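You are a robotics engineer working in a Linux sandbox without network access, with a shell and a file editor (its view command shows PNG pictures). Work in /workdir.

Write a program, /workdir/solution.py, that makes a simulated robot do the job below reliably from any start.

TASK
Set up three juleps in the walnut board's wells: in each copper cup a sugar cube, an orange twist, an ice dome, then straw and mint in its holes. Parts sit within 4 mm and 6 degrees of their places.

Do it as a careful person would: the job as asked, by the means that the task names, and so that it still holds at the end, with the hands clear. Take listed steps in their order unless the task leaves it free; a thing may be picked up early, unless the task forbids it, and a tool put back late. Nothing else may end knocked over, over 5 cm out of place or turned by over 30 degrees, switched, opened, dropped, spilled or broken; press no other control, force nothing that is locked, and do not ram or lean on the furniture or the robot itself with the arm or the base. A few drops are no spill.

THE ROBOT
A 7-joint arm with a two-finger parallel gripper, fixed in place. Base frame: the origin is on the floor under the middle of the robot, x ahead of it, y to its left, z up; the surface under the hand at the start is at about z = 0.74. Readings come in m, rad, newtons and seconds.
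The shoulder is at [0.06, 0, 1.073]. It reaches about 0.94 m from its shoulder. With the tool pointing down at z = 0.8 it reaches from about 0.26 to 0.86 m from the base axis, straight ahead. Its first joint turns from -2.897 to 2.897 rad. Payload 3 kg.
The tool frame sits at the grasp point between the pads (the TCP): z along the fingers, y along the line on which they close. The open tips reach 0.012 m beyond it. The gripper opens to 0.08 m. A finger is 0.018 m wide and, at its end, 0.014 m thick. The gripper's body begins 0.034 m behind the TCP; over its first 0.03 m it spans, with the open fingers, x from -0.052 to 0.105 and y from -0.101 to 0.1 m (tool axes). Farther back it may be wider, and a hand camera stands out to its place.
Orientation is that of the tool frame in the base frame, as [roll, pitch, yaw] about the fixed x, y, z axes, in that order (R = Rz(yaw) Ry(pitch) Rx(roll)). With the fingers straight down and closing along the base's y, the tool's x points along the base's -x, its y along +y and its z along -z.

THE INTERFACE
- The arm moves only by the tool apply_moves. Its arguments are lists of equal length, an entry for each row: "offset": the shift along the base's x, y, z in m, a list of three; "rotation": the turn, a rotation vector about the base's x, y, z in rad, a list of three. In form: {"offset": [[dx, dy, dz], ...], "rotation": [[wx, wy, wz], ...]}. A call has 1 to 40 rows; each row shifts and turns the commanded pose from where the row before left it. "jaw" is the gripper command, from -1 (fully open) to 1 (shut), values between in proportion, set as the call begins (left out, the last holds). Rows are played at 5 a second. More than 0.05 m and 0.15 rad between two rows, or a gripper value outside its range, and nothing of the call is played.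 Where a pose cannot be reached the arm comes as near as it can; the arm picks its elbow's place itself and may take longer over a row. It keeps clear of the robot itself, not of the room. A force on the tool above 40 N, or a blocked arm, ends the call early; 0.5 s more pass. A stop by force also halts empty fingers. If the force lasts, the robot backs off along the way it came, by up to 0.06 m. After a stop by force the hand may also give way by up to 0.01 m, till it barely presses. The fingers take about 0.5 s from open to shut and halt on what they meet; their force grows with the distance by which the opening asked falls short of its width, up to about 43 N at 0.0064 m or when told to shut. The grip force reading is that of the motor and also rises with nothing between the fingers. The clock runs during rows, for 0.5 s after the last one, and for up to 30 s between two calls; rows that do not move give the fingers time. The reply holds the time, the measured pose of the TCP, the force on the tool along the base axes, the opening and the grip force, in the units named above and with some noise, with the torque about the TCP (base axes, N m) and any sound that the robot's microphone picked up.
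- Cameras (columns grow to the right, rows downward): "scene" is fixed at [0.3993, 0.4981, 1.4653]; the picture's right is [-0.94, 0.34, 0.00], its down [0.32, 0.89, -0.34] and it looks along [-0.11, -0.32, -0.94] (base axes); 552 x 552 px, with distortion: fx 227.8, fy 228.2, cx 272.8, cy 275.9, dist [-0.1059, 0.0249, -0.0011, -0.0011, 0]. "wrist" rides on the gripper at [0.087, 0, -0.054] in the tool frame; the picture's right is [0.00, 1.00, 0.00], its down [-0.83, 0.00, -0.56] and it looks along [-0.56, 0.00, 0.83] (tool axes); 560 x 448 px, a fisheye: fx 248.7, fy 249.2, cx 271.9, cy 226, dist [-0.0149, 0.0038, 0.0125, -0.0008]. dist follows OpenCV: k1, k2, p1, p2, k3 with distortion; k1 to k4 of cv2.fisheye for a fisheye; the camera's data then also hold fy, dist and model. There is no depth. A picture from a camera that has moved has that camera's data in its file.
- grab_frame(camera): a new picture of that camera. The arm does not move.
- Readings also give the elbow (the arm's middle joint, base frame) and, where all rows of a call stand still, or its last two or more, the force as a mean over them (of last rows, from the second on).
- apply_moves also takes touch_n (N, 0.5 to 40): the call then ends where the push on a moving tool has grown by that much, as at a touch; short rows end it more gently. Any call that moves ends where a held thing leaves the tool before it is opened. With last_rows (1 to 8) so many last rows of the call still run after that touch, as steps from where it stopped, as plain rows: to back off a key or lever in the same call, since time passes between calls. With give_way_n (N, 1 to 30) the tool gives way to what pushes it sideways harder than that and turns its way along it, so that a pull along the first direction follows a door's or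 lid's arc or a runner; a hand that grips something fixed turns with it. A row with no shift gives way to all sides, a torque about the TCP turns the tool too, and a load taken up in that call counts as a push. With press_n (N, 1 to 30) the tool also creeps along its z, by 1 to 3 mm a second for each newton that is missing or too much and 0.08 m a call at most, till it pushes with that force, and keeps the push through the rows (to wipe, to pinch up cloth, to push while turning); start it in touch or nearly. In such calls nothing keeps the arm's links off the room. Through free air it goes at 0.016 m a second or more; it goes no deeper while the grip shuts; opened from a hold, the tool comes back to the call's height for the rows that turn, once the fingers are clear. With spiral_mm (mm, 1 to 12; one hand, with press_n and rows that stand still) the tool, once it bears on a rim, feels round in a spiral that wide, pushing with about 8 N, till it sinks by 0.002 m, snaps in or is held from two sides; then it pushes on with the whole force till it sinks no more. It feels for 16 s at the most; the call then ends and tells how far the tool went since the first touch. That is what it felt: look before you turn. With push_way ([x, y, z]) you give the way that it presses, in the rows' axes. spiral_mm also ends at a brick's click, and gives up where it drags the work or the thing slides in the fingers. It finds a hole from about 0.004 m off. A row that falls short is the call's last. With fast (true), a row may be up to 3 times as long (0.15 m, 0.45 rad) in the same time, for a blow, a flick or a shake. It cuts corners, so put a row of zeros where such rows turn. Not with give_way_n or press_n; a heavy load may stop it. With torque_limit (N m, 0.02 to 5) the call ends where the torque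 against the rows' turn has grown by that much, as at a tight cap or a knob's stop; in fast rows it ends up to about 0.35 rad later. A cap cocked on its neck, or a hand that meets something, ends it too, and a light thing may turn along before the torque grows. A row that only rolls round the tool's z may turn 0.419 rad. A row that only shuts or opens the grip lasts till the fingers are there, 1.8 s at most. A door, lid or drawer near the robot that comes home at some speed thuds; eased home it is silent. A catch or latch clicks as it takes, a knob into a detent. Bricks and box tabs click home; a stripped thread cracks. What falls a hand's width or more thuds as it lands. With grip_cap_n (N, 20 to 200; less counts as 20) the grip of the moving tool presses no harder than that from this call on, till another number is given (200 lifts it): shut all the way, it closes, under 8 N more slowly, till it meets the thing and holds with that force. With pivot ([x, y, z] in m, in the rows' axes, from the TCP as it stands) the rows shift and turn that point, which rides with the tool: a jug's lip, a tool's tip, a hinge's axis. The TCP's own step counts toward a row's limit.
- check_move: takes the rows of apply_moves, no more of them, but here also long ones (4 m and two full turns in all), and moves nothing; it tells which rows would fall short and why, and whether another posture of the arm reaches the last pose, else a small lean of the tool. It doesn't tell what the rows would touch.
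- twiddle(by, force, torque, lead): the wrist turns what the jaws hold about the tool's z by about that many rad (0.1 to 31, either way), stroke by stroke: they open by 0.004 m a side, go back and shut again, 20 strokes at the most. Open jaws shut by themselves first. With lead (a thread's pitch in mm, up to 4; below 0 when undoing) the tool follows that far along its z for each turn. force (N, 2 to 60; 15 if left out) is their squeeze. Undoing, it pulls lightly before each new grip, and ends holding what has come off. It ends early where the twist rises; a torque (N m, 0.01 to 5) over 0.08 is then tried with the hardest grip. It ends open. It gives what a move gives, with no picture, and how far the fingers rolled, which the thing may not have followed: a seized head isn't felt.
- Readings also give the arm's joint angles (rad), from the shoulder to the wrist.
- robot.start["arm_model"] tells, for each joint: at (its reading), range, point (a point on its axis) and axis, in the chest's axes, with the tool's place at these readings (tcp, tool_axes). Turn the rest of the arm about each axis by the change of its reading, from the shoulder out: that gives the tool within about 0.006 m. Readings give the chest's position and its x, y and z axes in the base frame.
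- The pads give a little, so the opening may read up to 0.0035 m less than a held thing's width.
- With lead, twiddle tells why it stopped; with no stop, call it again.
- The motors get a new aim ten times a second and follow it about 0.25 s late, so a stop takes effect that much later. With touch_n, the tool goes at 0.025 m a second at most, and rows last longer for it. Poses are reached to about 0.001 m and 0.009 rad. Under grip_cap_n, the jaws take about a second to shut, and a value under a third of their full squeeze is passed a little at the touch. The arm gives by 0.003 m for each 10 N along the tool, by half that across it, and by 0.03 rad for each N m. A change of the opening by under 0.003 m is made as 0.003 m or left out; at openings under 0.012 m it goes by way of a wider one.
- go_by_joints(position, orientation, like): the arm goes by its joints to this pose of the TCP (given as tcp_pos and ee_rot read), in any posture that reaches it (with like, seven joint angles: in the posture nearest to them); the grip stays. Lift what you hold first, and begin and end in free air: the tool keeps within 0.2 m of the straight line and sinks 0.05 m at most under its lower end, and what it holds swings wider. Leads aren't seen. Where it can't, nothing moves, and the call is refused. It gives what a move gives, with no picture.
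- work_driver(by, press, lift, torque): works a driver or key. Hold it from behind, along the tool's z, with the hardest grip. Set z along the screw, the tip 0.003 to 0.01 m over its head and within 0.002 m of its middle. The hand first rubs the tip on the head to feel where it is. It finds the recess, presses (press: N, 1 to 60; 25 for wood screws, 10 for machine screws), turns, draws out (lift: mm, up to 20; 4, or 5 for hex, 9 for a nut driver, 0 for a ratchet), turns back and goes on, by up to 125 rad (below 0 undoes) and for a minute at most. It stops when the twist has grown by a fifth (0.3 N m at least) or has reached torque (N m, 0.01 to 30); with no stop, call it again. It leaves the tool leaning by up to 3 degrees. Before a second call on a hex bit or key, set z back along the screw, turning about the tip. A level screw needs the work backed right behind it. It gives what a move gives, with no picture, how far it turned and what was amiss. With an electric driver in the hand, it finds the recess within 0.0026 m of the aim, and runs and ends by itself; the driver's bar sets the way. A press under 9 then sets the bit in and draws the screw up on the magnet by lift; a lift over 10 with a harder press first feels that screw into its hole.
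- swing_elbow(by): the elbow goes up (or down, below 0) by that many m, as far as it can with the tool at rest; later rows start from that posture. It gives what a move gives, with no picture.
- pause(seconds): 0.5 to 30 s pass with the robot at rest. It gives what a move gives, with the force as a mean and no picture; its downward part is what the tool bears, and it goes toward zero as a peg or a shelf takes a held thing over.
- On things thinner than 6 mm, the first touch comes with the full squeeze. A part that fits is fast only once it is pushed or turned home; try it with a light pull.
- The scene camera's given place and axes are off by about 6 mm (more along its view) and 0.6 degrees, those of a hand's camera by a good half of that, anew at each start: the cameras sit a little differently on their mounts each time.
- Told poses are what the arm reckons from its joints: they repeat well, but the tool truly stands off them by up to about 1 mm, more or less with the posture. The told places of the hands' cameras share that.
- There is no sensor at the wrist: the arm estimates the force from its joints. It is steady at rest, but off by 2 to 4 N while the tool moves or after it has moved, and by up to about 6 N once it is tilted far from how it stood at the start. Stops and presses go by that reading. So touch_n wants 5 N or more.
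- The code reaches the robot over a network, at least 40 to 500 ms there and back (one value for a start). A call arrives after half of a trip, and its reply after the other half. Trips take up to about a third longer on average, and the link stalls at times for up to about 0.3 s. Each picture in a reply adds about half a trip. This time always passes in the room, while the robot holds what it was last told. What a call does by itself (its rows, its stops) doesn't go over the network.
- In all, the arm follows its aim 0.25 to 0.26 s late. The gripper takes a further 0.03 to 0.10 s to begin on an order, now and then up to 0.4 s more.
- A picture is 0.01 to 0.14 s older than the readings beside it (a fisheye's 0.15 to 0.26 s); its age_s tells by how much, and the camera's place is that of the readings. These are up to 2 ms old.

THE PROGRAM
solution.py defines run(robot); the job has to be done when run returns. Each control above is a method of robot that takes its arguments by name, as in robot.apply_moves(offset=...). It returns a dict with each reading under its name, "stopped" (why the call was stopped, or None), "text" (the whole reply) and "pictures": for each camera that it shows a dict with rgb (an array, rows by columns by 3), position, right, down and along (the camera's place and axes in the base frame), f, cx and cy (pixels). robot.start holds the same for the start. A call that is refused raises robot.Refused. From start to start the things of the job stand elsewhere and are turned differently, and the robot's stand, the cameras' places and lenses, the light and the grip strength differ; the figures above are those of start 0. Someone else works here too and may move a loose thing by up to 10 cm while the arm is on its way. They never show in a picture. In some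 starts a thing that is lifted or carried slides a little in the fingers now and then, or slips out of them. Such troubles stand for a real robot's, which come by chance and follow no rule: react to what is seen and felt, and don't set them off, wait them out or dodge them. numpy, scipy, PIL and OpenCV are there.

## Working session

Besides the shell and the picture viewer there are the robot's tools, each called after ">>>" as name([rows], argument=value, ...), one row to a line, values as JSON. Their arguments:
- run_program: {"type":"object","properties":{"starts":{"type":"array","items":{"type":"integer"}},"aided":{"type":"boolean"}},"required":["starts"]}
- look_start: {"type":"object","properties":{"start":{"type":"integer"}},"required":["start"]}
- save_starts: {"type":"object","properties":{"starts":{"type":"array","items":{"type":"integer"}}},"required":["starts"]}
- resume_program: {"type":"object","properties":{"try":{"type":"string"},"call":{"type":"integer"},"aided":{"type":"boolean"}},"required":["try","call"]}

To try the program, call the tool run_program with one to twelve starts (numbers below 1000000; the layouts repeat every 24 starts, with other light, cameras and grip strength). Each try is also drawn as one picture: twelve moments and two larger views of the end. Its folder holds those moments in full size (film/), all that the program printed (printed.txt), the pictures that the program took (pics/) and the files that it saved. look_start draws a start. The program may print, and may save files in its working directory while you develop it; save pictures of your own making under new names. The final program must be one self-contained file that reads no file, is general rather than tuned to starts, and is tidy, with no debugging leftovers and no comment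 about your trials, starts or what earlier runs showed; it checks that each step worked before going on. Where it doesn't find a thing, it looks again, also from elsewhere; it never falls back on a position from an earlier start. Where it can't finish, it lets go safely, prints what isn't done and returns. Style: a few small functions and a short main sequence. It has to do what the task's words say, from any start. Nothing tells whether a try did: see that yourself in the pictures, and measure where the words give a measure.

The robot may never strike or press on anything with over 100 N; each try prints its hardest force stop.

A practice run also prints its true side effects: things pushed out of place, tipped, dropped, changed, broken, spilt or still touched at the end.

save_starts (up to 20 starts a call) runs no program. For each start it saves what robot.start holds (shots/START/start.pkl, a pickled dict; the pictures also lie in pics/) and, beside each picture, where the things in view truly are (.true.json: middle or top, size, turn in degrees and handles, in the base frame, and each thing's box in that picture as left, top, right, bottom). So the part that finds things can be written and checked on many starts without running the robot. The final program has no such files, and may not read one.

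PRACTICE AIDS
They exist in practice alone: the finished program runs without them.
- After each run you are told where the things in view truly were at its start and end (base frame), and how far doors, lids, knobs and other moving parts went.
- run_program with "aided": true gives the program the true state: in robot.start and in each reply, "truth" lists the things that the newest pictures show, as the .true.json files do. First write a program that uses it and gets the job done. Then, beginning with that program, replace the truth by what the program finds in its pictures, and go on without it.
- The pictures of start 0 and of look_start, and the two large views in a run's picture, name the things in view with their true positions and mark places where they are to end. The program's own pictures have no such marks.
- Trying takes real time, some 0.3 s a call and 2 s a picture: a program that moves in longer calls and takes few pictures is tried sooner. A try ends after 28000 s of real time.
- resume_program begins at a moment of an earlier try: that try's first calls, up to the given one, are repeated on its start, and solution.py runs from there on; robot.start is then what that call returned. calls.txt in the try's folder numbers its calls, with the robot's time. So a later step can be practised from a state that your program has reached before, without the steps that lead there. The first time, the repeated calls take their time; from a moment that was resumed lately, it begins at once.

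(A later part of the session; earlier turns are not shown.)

View /workdir/v/a.png

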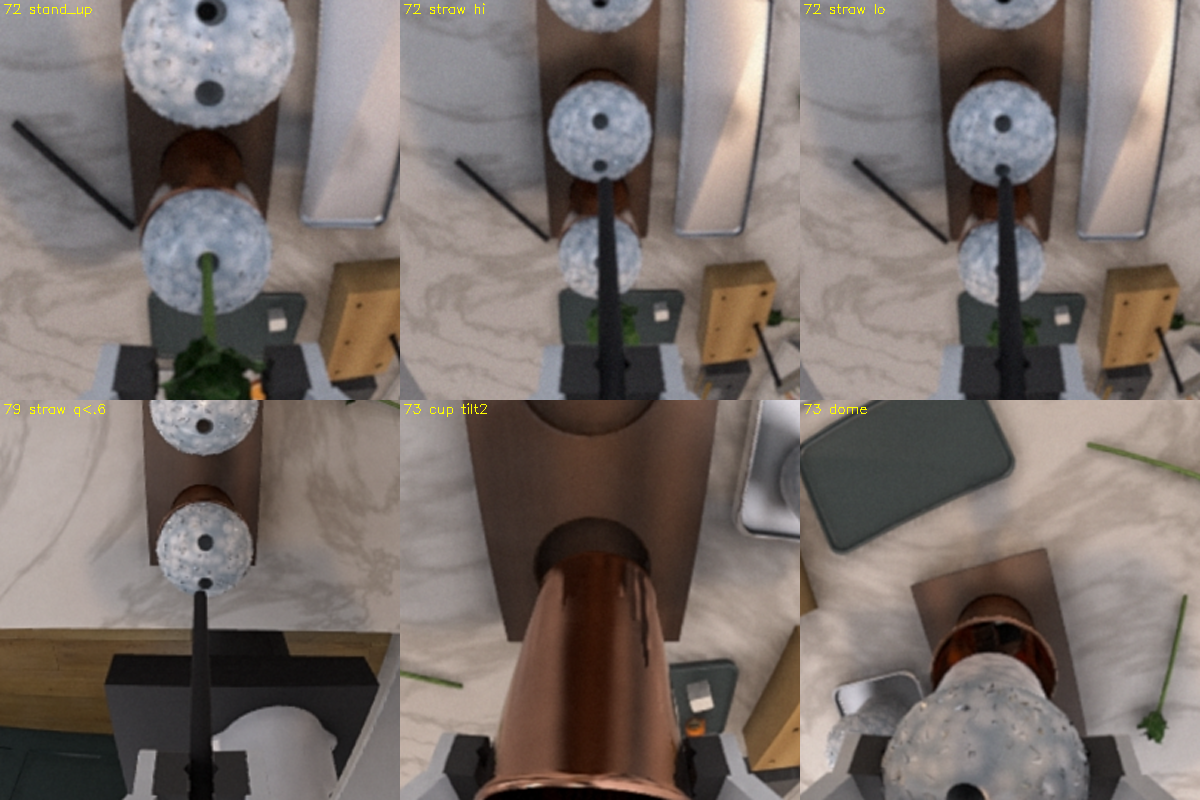

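```bash
cd /workdir && wc -l src/*.py exp/*.py dev.py && cat mk.sh lg.sh && cat src/a_geom.py src/b_arm.py
```

```text
   171 src/a_geom.py
   103 src/b_arm.py
   142 src/c_pic.py
    97 src/d_cal.py
   198 src/e_find.py
   190 src/f_stick.py
   125 src/g_room.py
    99 src/h_plan.py
   145 src/i_hand.py
    86 src/j_count.py
   251 src/k_job.py
    30 exp/common.py
    54 exp/d1.py
    62 exp/e1.py
    11 exp/e2.py
    29 exp/e3.py
    18 exp/e4.py
    19 exp/e5.py
    46 exp/e6.py
    13 exp/e7.py
    11 exp/h.py
    23 exp/l1.py
    19 exp/l2.py
    45 exp/l3.py
    84 exp/log.py
    15 exp/m1.py
    23 exp/m2.py
    21 exp/m3.py
    24 exp/m4.py
    33 exp/m5.py
    22 exp/s1.py
    18 exp/s2.py
    19 exp/s3.py
    16 exp/s4.py
    62 exp/x.py
    29 dev.py
  2353 total
#!/bin/bash
# usage: mk.sh extra.py  -> solution.py = src/* + extra
cat src/*.py "$@" > solution.py
#!/bin/bash
# usage: lg.sh run_dir [from-pattern] [to-pattern]
sed -e 's/stopped in row \([0-9]*\): the force on the tool changed.*as the tool got/touch r\1/; s/; the commanded pose is now the measured one//; s/TRUE vs seat: true-est/T/; s/true-est/t-e/; s/  */ /g; s/\[ /[/g' runs/$1/log.txt | awk '{$2="";print}' | awk '{k=$0; sub(/^[0-9]+ +/,"",k); if(k!=p)print; p=k}' | cut -c1-170
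"""Sets up three juleps in the walnut board's wells, as the recipe card shows them.

The hand camera surveys the counter and finds the parts. Each part is then looked at closely, gripped in
a way that keeps the hand clear at both ends, put in its place and checked there.
"""
from collections import namedtuple
from itertools import product

import cv2
import numpy as np
from scipy import ndimage
from scipy.optimize import least_squares
from scipy.spatial.transform import Rotation

UP = np.array([0.0, 0.0, 1.0])
TOOL_DOWN = np.diag([-1.0, 1.0, -1.0])
LENS = np.array([0.087, 0.0, -0.054])      # the hand camera's nominal place in the tool frame
PAD = (0.009, 0.0092, 0.0094)              # a finger pad's half width, thickness and reach beyond the TCP
FINGERTIP = 0.012

COUNTER = 0.74
FLOOR = 0.004                              # the thickness of a cup's floor, of the dish and of the ice pan
BOARD_SIZE = (0.135, 0.0475, 0.022)        # half length, half width, height
WELL_PITCH, WELL_RADIUS, WELL_DEPTH = 0.088, 0.0264, 0.010
CUP_HEIGHT, CUP_MOUTH = 0.095, 0.0282
HOLE_HEIGHT, HOLE_DEPTH, HOLE_OFFSET, HOLE_RADIUS = 0.078, 0.056, 0.0125, 0.0041
CUBE_SIDE, TWIST_TOP = 0.015, 0.0115
STICK, CROWN = 0.1245, 0.110               # the length of a straw or stalk; where a stalk's leaves sit
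STRAW_RADIUS, STEM_RADIUS = 0.0035, 0.0022

# outline: (height, radius) pairs. seat: where its foot belongs, in the frame of what carries it.
# grip: the height at which it is held. tilts: of the tool against its axis, the best first.
# sides: the yaws at which it can be gripped. turns: in how many positions round its axis it looks the same.
# width: between the pads. pinch: the opening asked to hold it. opening: to reach round it.
Kind = namedtuple("Kind", "name outline seat grip tilts sides turns width pinch opening")
ROUND = 24
ALL_ROUND = tuple(np.arange(ROUND) * 2 * np.pi / ROUND)
BOARD = Kind("walnut board", None, None, None, None, None, 2, None, None, None)
CUP = Kind("copper cup", ((0, 0.026), (CUP_HEIGHT, 0.030)), (0, 0, BOARD_SIZE[2] - WELL_DEPTH),
           0.082, (0, 0.2, -0.2, 0.4, -0.4, 0.6), ALL_ROUND, ROUND, 0.059, 0.054, 0.072)
CUBE = Kind("sugar cube", ((0, 0.0105), (CUBE_SIDE, 0.0105)), (0, -0.009, FLOOR),
            0.017, (0,), ALL_ROUND[::6], 4, 0.0144, 0.011, 0.024)
TWIST = Kind("orange twist", ((0, 0.012), (0.014, 0.012)), (0, 0.0095, FLOOR),
             0.0145, (0,), ALL_ROUND[::12], 1, 0.0144, 0.011, 0.023)
DOME = Kind("ice dome", ((0, 0.023), (0.05, 0.026), (0.052, 0.029), (0.066, 0.026), (0.076, 0.016), (0.08, 0.003)),
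            (0, 0, 0.045), 0.056, (0, 0.15, -0.15, 0.3, -0.3), ALL_ROUND[1::2], 2, 0.056, 0.051, 0.068)
STRAW = Kind("straw", ((0, STRAW_RADIUS), (STICK, STRAW_RADIUS)), (HOLE_OFFSET, 0, HOLE_HEIGHT - HOLE_DEPTH),
             0.113, (0, 0.2, -0.15, 0.4, 0.6), ALL_ROUND, ROUND, 0.007, 0.0069, 0.018)
MINT = Kind("mint stalk", ((0, STEM_RADIUS), (0.098, STEM_RADIUS), (0.104, 0.013), (CROWN, 0.0165), (0.118, 0.013),
                           (STICK, 0.003)), (-HOLE_OFFSET, 0, HOLE_HEIGHT - HOLE_DEPTH),
            CROWN, (0, 0.3, 0.75, 0.9, 0.62, 1.1, 1.3, 1.45), ALL_ROUND, ROUND, 0.030, 0.026, 0.042)
KINDS = (BOARD, CUP, CUBE, TWIST, DOME, STRAW, MINT)


# ------------------------------------------------------------------ geometry

def unit(v):
    v = np.asarray(v, float)
    return v / (np.linalg.norm(v, axis=-1, keepdims=True) + 1e-12)


def turn(vector):
    return cv2.Rodrigues(np.asarray(vector, float))[0]


def turn_vector(matrix):
    return Rotation.from_matrix(matrix).as_rotvec()


def wrap(angle, period=2 * np.pi):
    return (angle + period / 2) % period - period / 2


def heading(angle):
    return np.array([np.cos(angle), np.sin(angle), 0.0])


def bearing(v):
    return np.arctan2(v[1], v[0])


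def at_height(p, z):
    return np.array([p[0], p[1], z])


def apart(a, b):
    """Distance between two places, seen from above."""
    return np.hypot(a[0] - b[0], a[1] - b[1])


def facing(yaw, tilt=0.0):
    """Tool axes with the fingers down, the camera looking along yaw, and the fingers tilted that way."""
    return turn(yaw * UP) @ turn([0.0, -tilt, 0.0]) @ TOOL_DOWN


def swing(a, b):
    """The shortest rotation vector that turns direction a into direction b."""
    axis = np.cross(a, b)
    return unit(axis) * np.arctan2(np.linalg.norm(axis), np.dot(a, b))


def ramp(x, low, high):
    """Goes from 0 at low to 1 at high."""
    return np.clip((x - low) / (high - low), 0.0, 1.0)


def circle(count):
    """Level directions all round."""
    angles = np.arange(count) * 2 * np.pi / count
    return np.c_[np.cos(angles), np.sin(angles), np.zeros(count)]


def ring_round(way, radius):
    """Eight offsets round a direction."""
    return radius * circle(8) @ turn(swing(UP, way)).T


def box_skin(low, high, step):
    """Points on the faces of a box."""
    axes = [np.linspace(a, b, int(abs(b - a) / step) + 2) for a, b in zip(low, high)]
    points = np.stack(np.meshgrid(*axes), -1).reshape(-1, 3)
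    return points[((points == low) | (points == high)).any(1)]


class Pose(namedtuple("Pose", "p R")):
    """A place and three axes. pose @ other chains poses, pose(points) carries points out of its frame."""

    def __matmul__(self, other):
        return Pose(self.p + self.R @ other.p, self.R @ other.R)

    def __call__(self, points):
        return self.p + np.asarray(points) @ self.R.T

    def inverse(self):
        return Pose(-self.p @ self.R, self.R.T)

    def shifted(self, by):
        return Pose(self.p + by, self.R)

    def backed(self, by):
        return self.shifted(-by * self.R[:, 2])

    def spun(self, angle):
        return Pose(self.p, self.R @ turn(angle * UP))


class Part:
    """A thing of the job. Its frame sits under its middle, z along its axis, x to the right once it is in place."""

    def __init__(self, kind, foot, yaw=0.0, way=UP, quality=1.0):
        self.kind, self.quality = kind, quality
        self.pose = Pose(np.array(foot, float), turn(swing(UP, way)) @ turn(yaw * UP))

    foot = property(lambda self: self.pose.p)
    way = property(lambda self: self.pose.R[:, 2])
    yaw = property(lambda self: bearing(self.pose.R[:, 0]))
    middle = property(lambda self: self.pose(UP * (self.kind.outline[-1][0] / 2 if self.kind.outline else 0.0)))

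    def face(self, yaw):
        """Of the positions in which it looks the same, takes the one nearest to yaw."""
        self.pose = self.pose.spun(yaw + wrap(self.yaw - yaw, 2 * np.pi / self.kind.turns) - self.yaw)
        return self


def skin(kind, step=0.0015):
    """Points on the surface of a thing, in its own frame."""
    if kind is BOARD:
        return box_skin([-BOARD_SIZE[0], -BOARD_SIZE[1], BOARD_SIZE[2]], BOARD_SIZE, step)
    corners = np.array([(0.0, 0.0), *kind.outline, (kind.outline[-1][0], 0.0)])
    rings = np.vstack([np.linspace(a, b, int(np.linalg.norm(b - a) / step) + 2) for a, b in zip(corners, corners[1:])])
    return np.vstack([height * UP + radius * circle(int(2 * np.pi * radius / step) + 3) for height, radius in rings])


# ------------------------------------------------------------------ the arm

class Kinematics:
    """The arm's joints, to tell beforehand which poses it can reach."""

    def __init__(self, start):
        model = start["arm_model"]
        chest = np.array(start["chest position"])
        self.zero = np.array(model["at"])
        self.limits = np.array(model["range"])
        self.points = np.array(model["point"]) + chest
        self.axes = unit(model["axis"])
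        self.tcp = np.array(model["tcp"]) + chest
        self.tool = Rotation.from_euler("xyz", start["ee_rot"]).as_matrix()
        self.shoulder = self.points[0]

    def forward(self, q):
        R, t, points, axes = np.eye(3), np.zeros(3), [], []
        for point, axis, angle in zip(self.points, self.axes, q - self.zero):
            points.append(R @ point + t)
            axes.append(R @ axis)
            R = R @ turn(axis * angle)
            t = points[-1] - R @ point
        return R @ self.tcp + t, R @ self.tool, np.array(points), np.array(axes)

    def azimuth(self, p):
        return bearing(p - self.shoulder)

    def split(self, pose):
        """A tool orientation as its lean from straight down and a yaw within the last joint's range."""
        lean = swing(-UP, pose.R[:, 2])
        yaw = bearing(-(turn(-lean) @ pose.R)[:, 0])
        middle = self.azimuth(pose.p) - self.limits[6].mean()
        return lean, middle + wrap(yaw - middle)

    def solve(self, pose, margin=0.1):
        """Elbow-up joint angles for a pose, or None where it lies out of easy reach."""
        low, high = self.limits[:, 0] + margin, self.limits[:, 1] - margin
        low[3] = 0.62
        low[2], high[2] = -0.8, 0.8
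        azimuth = self.azimuth(pose.p)
        q = np.array([azimuth, 0.4, 0.0, 1.9, 0.0, 0.8, azimuth - self.split(pose)[1]])
        for _ in range(60):
            q = np.clip(q, low, high)
            here, axes_now, points, axes = self.forward(q)
            error = np.r_[pose.p - here, 0.3 * turn_vector(pose.R @ axes_now.T)]
            if np.linalg.norm(error) < 5e-4:
                return q
            J = np.vstack([np.cross(axes, here - points).T, 0.3 * axes.T])
            step = J.T @ np.linalg.solve(J @ J.T + 2e-4 * np.eye(6), error)
            J[:, ((q <= low) & (step < 0)) | ((q >= high) & (step > 0))] = 0.0
            step = J.T @ np.linalg.solve(J @ J.T + 2e-4 * np.eye(6), error)
            q = q + step * min(1.0, 0.4 / (np.abs(step).max() + 1e-9))
        return None


class Arm:
    """Moves the tool to absolute poses and keeps the newest readings."""

    def __init__(self, robot):
        self.robot = robot
        self.joints = Kinematics(robot.start)
        self.read(robot.start)
        self.aim = self.pose

    def read(self, reply):
        self.pose = Pose(np.array(reply["tcp_pos"]), Rotation.from_euler("xyz", reply["ee_rot"]).as_matrix())
        self.width, self.squeeze = reply["grip_width"], reply["finger_force"]

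    def steps(self, start, end, stride):
        """Poses from start to end, near enough to each other to be rows."""
        (lean0, yaw0), (lean1, yaw1) = self.joints.split(start), self.joints.split(end)
        angle = np.linalg.norm(lean1 - lean0) + abs(yaw1 - yaw0)
        count = int(np.ceil(max(np.linalg.norm(end.p - start.p) / stride, angle / 0.14, 1)))
        return [Pose(start.p + (end.p - start.p) * s,
                     turn(lean0 + (lean1 - lean0) * s) @ facing(yaw0 + (yaw1 - yaw0) * s))
                for s in np.arange(1, count + 1) / count]

    def move(self, *poses, stride=0.04, **options):
        """Goes through the poses; tells whether the last one was reached."""
        path = [self.aim]
        for pose in poses:
            path += self.steps(path[-1], pose, stride)
        for first in range(0, len(path) - 1, 40):
            part = path[first:first + 41]
            reply = self.robot.apply_moves(
                offset=[(b.p - a.p).tolist() for a, b in zip(part, part[1:])],
                rotation=[turn_vector(b.R @ a.R.T).tolist() for a, b in zip(part, part[1:])], **options)
            self.read(reply)
            self.aim = part[-1]
            if reply["stopped"] or np.linalg.norm(self.pose.p - self.aim.p) > 0.008:
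                self.aim = self.pose
                return False
        return True

    def feel(self, *poses):
        """Goes slowly through the poses; tells whether it got there without touching anything."""
        return self.move(*poses, touch_n=6)

    def open(self, width):
        self.move(self.aim, self.aim, jaw=float(np.clip(1 - width / 0.04, -1, 1)), grip_cap_n=20)
```

```bash
cd /workdir && cat src/c_pic.py src/d_cal.py
```

```text
# ------------------------------------------------------------------ pictures

def told_axes(data):
    """A camera's right, down and along, as rows."""
    return Rotation.from_matrix([data["right"], data["down"], data["along"]]).as_matrix()


class Picture:
    """A picture of the hand camera, with the mapping between its pixels and the room."""

    def __init__(self, data, tool, width, mount, white):
        self.rgb = np.asarray(data["rgb"], np.float32)
        self.gray = (self.rgb / white).mean(2).astype(np.float32)
        tones = np.log(cv2.GaussianBlur(self.rgb, (0, 0), 0.6) / white + 0.04).astype(np.float32)
        self.light, self.red, self.blue = tones.mean(2), tones[..., 0] - tones[..., 1], tones[..., 2] - tones[..., 1]
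        self.tool, self.width = tool, width
        self.told_place, self.told_axes = np.array(data["position"], float), told_axes(data)
        self.K = np.array([[data["f"], 0, data["cx"]], [0, data["fy"], data["cy"]], [0, 0, 1.0]])
        self.dist = np.array(data["dist"], float)
        self.remount(mount)
        self.free = self.free_pixels()

    def remount(self, mount):
        """Applies the camera's measured offset from its told place: a turn and a shift in its own axes."""
        self.axes = turn(mount[:3]) @ self.told_axes
        self.place = self.told_place + mount[3:] @ self.told_axes

    def pixels(self, points):
        v = (points - self.place) @ self.axes.T
        r = np.hypot(v[..., 0], v[..., 1]) + 1e-9
        a = np.arctan2(r, v[..., 2])
        a2, k = a * a, self.dist
        scale = a * (1 + a2 * (k[0] + a2 * (k[1] + a2 * (k[2] + a2 * k[3])))) / r
        scale = np.where(a < 1.4, scale, 10 / r)
        return v[..., :2] * scale[..., None] * self.K.diagonal()[:2] + self.K[:2, 2]

    def own_rays(self, pixels):
        flat = cv2.fisheye.undistortPoints(np.array(pixels, float).reshape(-1, 1, 2), self.K, self.dist)
        return unit(np.c_[flat.reshape(-1, 2), np.ones(len(flat))]).reshape(np.shape(pixels)[:-1] + (3,))

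    def rays(self, pixels):
        return self.own_rays(pixels) @ self.axes

    def on_level(self, pixels, z):
        rays = self.rays(pixels)
        return self.place + rays * (z - self.place[2]) / np.minimum(rays[..., 2:], -1e-3)

    def cover(self, mask, points):
        """Clears the pixels behind a convex body."""
        outline = cv2.convexHull(np.round(self.pixels(np.asarray(points))).astype(np.int32))
        cv2.fillConvexPoly(mask, outline, 0)

    def free_pixels(self):
        """The pixels that show the room: inside the lens circle and not hidden by the hand."""
        rows, columns = np.indices(self.rgb.shape[:2])
        radius = np.hypot(columns - self.K[0, 2], rows - self.K[1, 2])
        mask = (radius < 1.08 * self.K[0, 0]).astype(np.uint8)
        edge = self.pixels(self.tool([[0.021, y, -0.030] for y in np.linspace(-0.14, 0.14, 29)]))
        mask[rows > np.interp(columns, edge[:, 0], edge[:, 1])] = 0
        for side in (-1, 1):
            for part in ([(0.014, -0.002, 0.016), (-0.012, -0.002, 0.018)],
                         [(-0.004, -0.002, 0.016), (-0.024, 0.002, 0.028), (-0.036, 0.002, 0.028)]):
                self.cover(mask, self.tool([[x, side * (self.width / 2 + y), z] for z, *ys in part
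                                                 for y in ys for x in (-0.012, 0.012)]))
        mask[[0, -1]] = mask[:, [0, -1]] = 0
        return mask

    def sample(self, image, points):
        """The values of one of this picture's layers where the points show."""
        return self.at(image, self.pixels(points))

    def view_of(self, points):
        """Where the points show, and how much this picture counts there."""
        pixels, offset = self.pixels(points), self.place - points
        square = (offset ** 2).sum(-1)
        return pixels, self.at(self.free, pixels) * np.maximum(offset[..., 2], 0.0) ** 2 / square ** 2

    @staticmethod
    def at(image, pixels):
        flat = pixels.reshape(-1, 2).astype(np.float32)
        padded = np.resize(flat, (-(-len(flat) // 256), 256, 2))
        values = cv2.remap(image, padded, None, cv2.INTER_LINEAR)
        return values.reshape((-1,) + image.shape[2:])[:len(flat)].reshape(pixels.shape[:-1] + image.shape[2:])


class Grid:
    """Square cells over a patch of the counter."""

    def __init__(self, middle, reach, cell):
        self.cell = cell
        self.size = 2 * int(round(reach / cell)) + 1
        self.corner = np.array(middle[:2]) - cell * (self.size // 2)

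    def points(self, z):
        rows, columns = np.indices((self.size, self.size))
        return self.place(np.stack([columns, rows], -1), z)

    def place(self, cells, z):
        flat = self.corner + np.asarray(cells) * self.cell
        return np.concatenate([flat, np.broadcast_to(z, flat.shape[:-1])[..., None]], -1)

    def cells(self, points):
        return (np.asarray(points)[..., :2] - self.corner) / self.cell

    def mean(self, image, inside, reach, yaw=0.0):
        """The mean of an image round each cell, over the offsets x, y (turned by yaw) where inside(x, y) holds."""
        count = int(reach / self.cell) + 1
        y, x = np.mgrid[-count:count + 1, -count:count + 1] * self.cell
        mask = inside(np.cos(yaw) * x + np.sin(yaw) * y, np.cos(yaw) * y - np.sin(yaw) * x).astype(np.float32)
        return cv2.filter2D(image, -1, mask / mask.sum())

    def ring(self, image, inner, outer):
        return self.mean(image, lambda x, y: (np.hypot(x, y) >= inner) & (np.hypot(x, y) <= outer), outer)

    def box(self, image, yaw, length, width):
        return self.mean(image, lambda x, y: (abs(x) <= length) & (abs(y) <= width), np.hypot(length, width), yaw)

    def best(self, score, yaws, z):
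        """The top value, place and yaw of a score that depends on a yaw."""
        scores = np.array([score(yaw) for yaw in yaws])
        k, row, column = np.unravel_index(scores.argmax(), scores.shape)
        return scores.max(), self.place([column, row], z), yaws[k]

    def peaks(self, score, least, spacing, z, most=12):
        """The places of a score's local maxima, the highest first."""
        top = ndimage.maximum_filter(score, int(2 * spacing / self.cell) + 1)
        cells = np.argwhere((score >= top) & (score > least))
        cells = cells[np.argsort(-score[tuple(cells.T)])]
        return [self.place(cell[::-1], z) for cell in cells[:most]]


def blend(pictures, layers, points):
    """The mean over the pictures of what their layers show at the points."""
    total = weights = 0.0
    for picture, layer in zip(pictures, layers):
        pixels, weight = picture.view_of(points)
        values = picture.at(layer, pixels)
        total = total + values * (weight[..., None] if layer.ndim == 3 else weight)
        weights = weights + weight
    return (total / ((weights[..., None] if layers[0].ndim == 3 else weights) + 1e-3)).astype(np.float32)


# ------------------------------------------------------------------ the camera's mount

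def matched_pixels(pictures):
    """Pixel pairs that show the same spot in two pictures, as (first, second, pixels, pixels)."""
    sift, features, pairs = cv2.SIFT_create(1500, contrastThreshold=0.015), [], []
    for picture in pictures:
        grid = Grid(picture.on_level(picture.K[:2, 2], COUNTER), 0.42, 0.0012)
        pixels = picture.pixels(grid.points(COUNTER))
        gray = np.uint8(picture.at(picture.rgb.mean(2), pixels))
        mask = cv2.erode(picture.at(picture.free, pixels), np.ones((11, 11)))
        keys, codes = sift.detectAndCompute(gray, mask)
        spots = grid.place(np.reshape([key.pt for key in keys], (-1, 2)) - 0.25, COUNTER)
        features.append((picture.pixels(spots), codes))
    for i, j in zip(*np.triu_indices(len(pictures), 1)):
        if min(len(features[i][0]), len(features[j][0])) > 10:
            matches = cv2.BFMatcher().knnMatch(features[i][1], features[j][1], 2)
            good = np.array([(a.queryIdx, a.trainIdx) for a, b in matches if a.distance < 0.7 * b.distance])
            if len(good) > 10 and np.linalg.norm(pictures[i].place - pictures[j].place) > 0.05:
                pairs.append((pictures[i], pictures[j], features[i][0][good[:, 0]], features[j][0][good[:, 1]]))
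    return pairs


def crossing(place_a, rays_a, place_b, rays_b):
    """Where pairs of rays pass each other, and how far apart, as an angle."""
    normal = np.cross(rays_a, rays_b)
    square = (normal ** 2).sum(-1) + 1e-9
    along_a = (np.cross(place_b - place_a, rays_b) * normal).sum(-1) / square
    along_b = (np.cross(place_b - place_a, rays_a) * normal).sum(-1) / square
    points = (place_a + along_a[..., None] * rays_a + place_b + along_b[..., None] * rays_b) / 2
    return points, ((place_b - place_a) * normal).sum(-1) / np.sqrt(square) / np.hypot(along_a, along_b)


def step_edge(profile):
    """Where a profile rises most steeply, in samples."""
    slope = ndimage.gaussian_filter1d(profile, 3.0, order=1)
    return float(np.argmax(slope))


def pad_marks(pictures):
    """Pixels on the outer edge and on the tip of each finger's dark pad."""
    picture = pictures[0]
    image = np.percentile([p.rgb.mean(2) for p in pictures], 70, axis=0).astype(np.float32)
    span, marks = np.arange(-0.007, 0.007, 0.0001), []
    for side in (-1, 1):
        y, z = np.meshgrid(picture.width / 2 + PAD[1] + span, PAD[2] + span)
        spots = picture.pixels(picture.tool(np.stack([0 * y + PAD[0], side * y, z], -1)))
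        patch = picture.at(image, spots)
        outer = step_edge(patch[10:45].mean(0))
        inside = max(int(outer) - 35, 15)
        tip = step_edge(patch[:, inside - 15:inside + 15].mean(1))
        marks.append((side, spots[30, int(outer)], spots[int(tip), inside]))
    return marks


def calibrate(pictures):
    """The camera's offset on its mount, from spots seen in several pictures and from the finger pads."""
    pairs = [(a, a.own_rays(u), b, b.own_rays(v)) for a, b, u, v in matched_pixels(pictures)]
    first, marks = pictures[0], pad_marks(pictures)

    def meetings(mount):
        for picture in pictures:
            picture.remount(mount)
        found = [crossing(a.place, u @ a.axes, b.place, v @ b.axes) for a, u, b, v in pairs]
        return np.vstack([f[0] for f in found]), np.concatenate([f[1] for f in found])

    def on_pad(pixel):
        lens, ray = first.tool.inverse()(first.place), first.rays(pixel) @ first.tool.R
        return lens + ray * (PAD[0] - lens[0]) / ray[0]

    def misfit(mount):
        gaps = meetings(mount)[1][likely]
        pads = [(side * on_pad(outer)[1] - first.width / 2 - PAD[1], on_pad(tip)[2] - PAD[2])
                for side, outer, tip in marks]
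        return np.r_[250 * gaps, np.repeat(1000 * np.ravel(pads), 10), mount / 0.02]

    points, gaps = meetings(np.zeros(6))
    likely = (np.abs(gaps) < 0.04) & (np.abs(points[:, 2] - COUNTER - 0.12) < 0.16)
    mount = least_squares(misfit, np.zeros(6), loss="cauchy", f_scale=0.4, x_scale=0.001).x
    meetings(mount)
    return mount


def tool_from_camera(sights):
    """From pairs of the tool's coarse and the camera's fine axes: the turn between them, and the former's bias."""
    mean = Rotation.from_matrix([camera @ tool for tool, camera in sights]).mean().as_matrix()
    gaps = np.ravel([turn_vector(tool @ mean.T @ camera) for tool, camera in sights])
    shares = np.linalg.lstsq(np.vstack([np.c_[tool, np.eye(3)] for tool, _ in sights]), gaps, rcond=0.01)[0]
    return mean @ turn(shares[:3]), turn(shares[3:])


def white_of(frames):
    """The colour of the counter's marble in this light."""
    colours = np.vstack([np.reshape(frame["rgb"], (-1, 3))[::17] for frame in frames]).astype(float)
    level = colours.mean(1)
    return np.median(colours[(level > np.percentile(level, 55)) & (level < np.percentile(level, 90))], axis=0)
```

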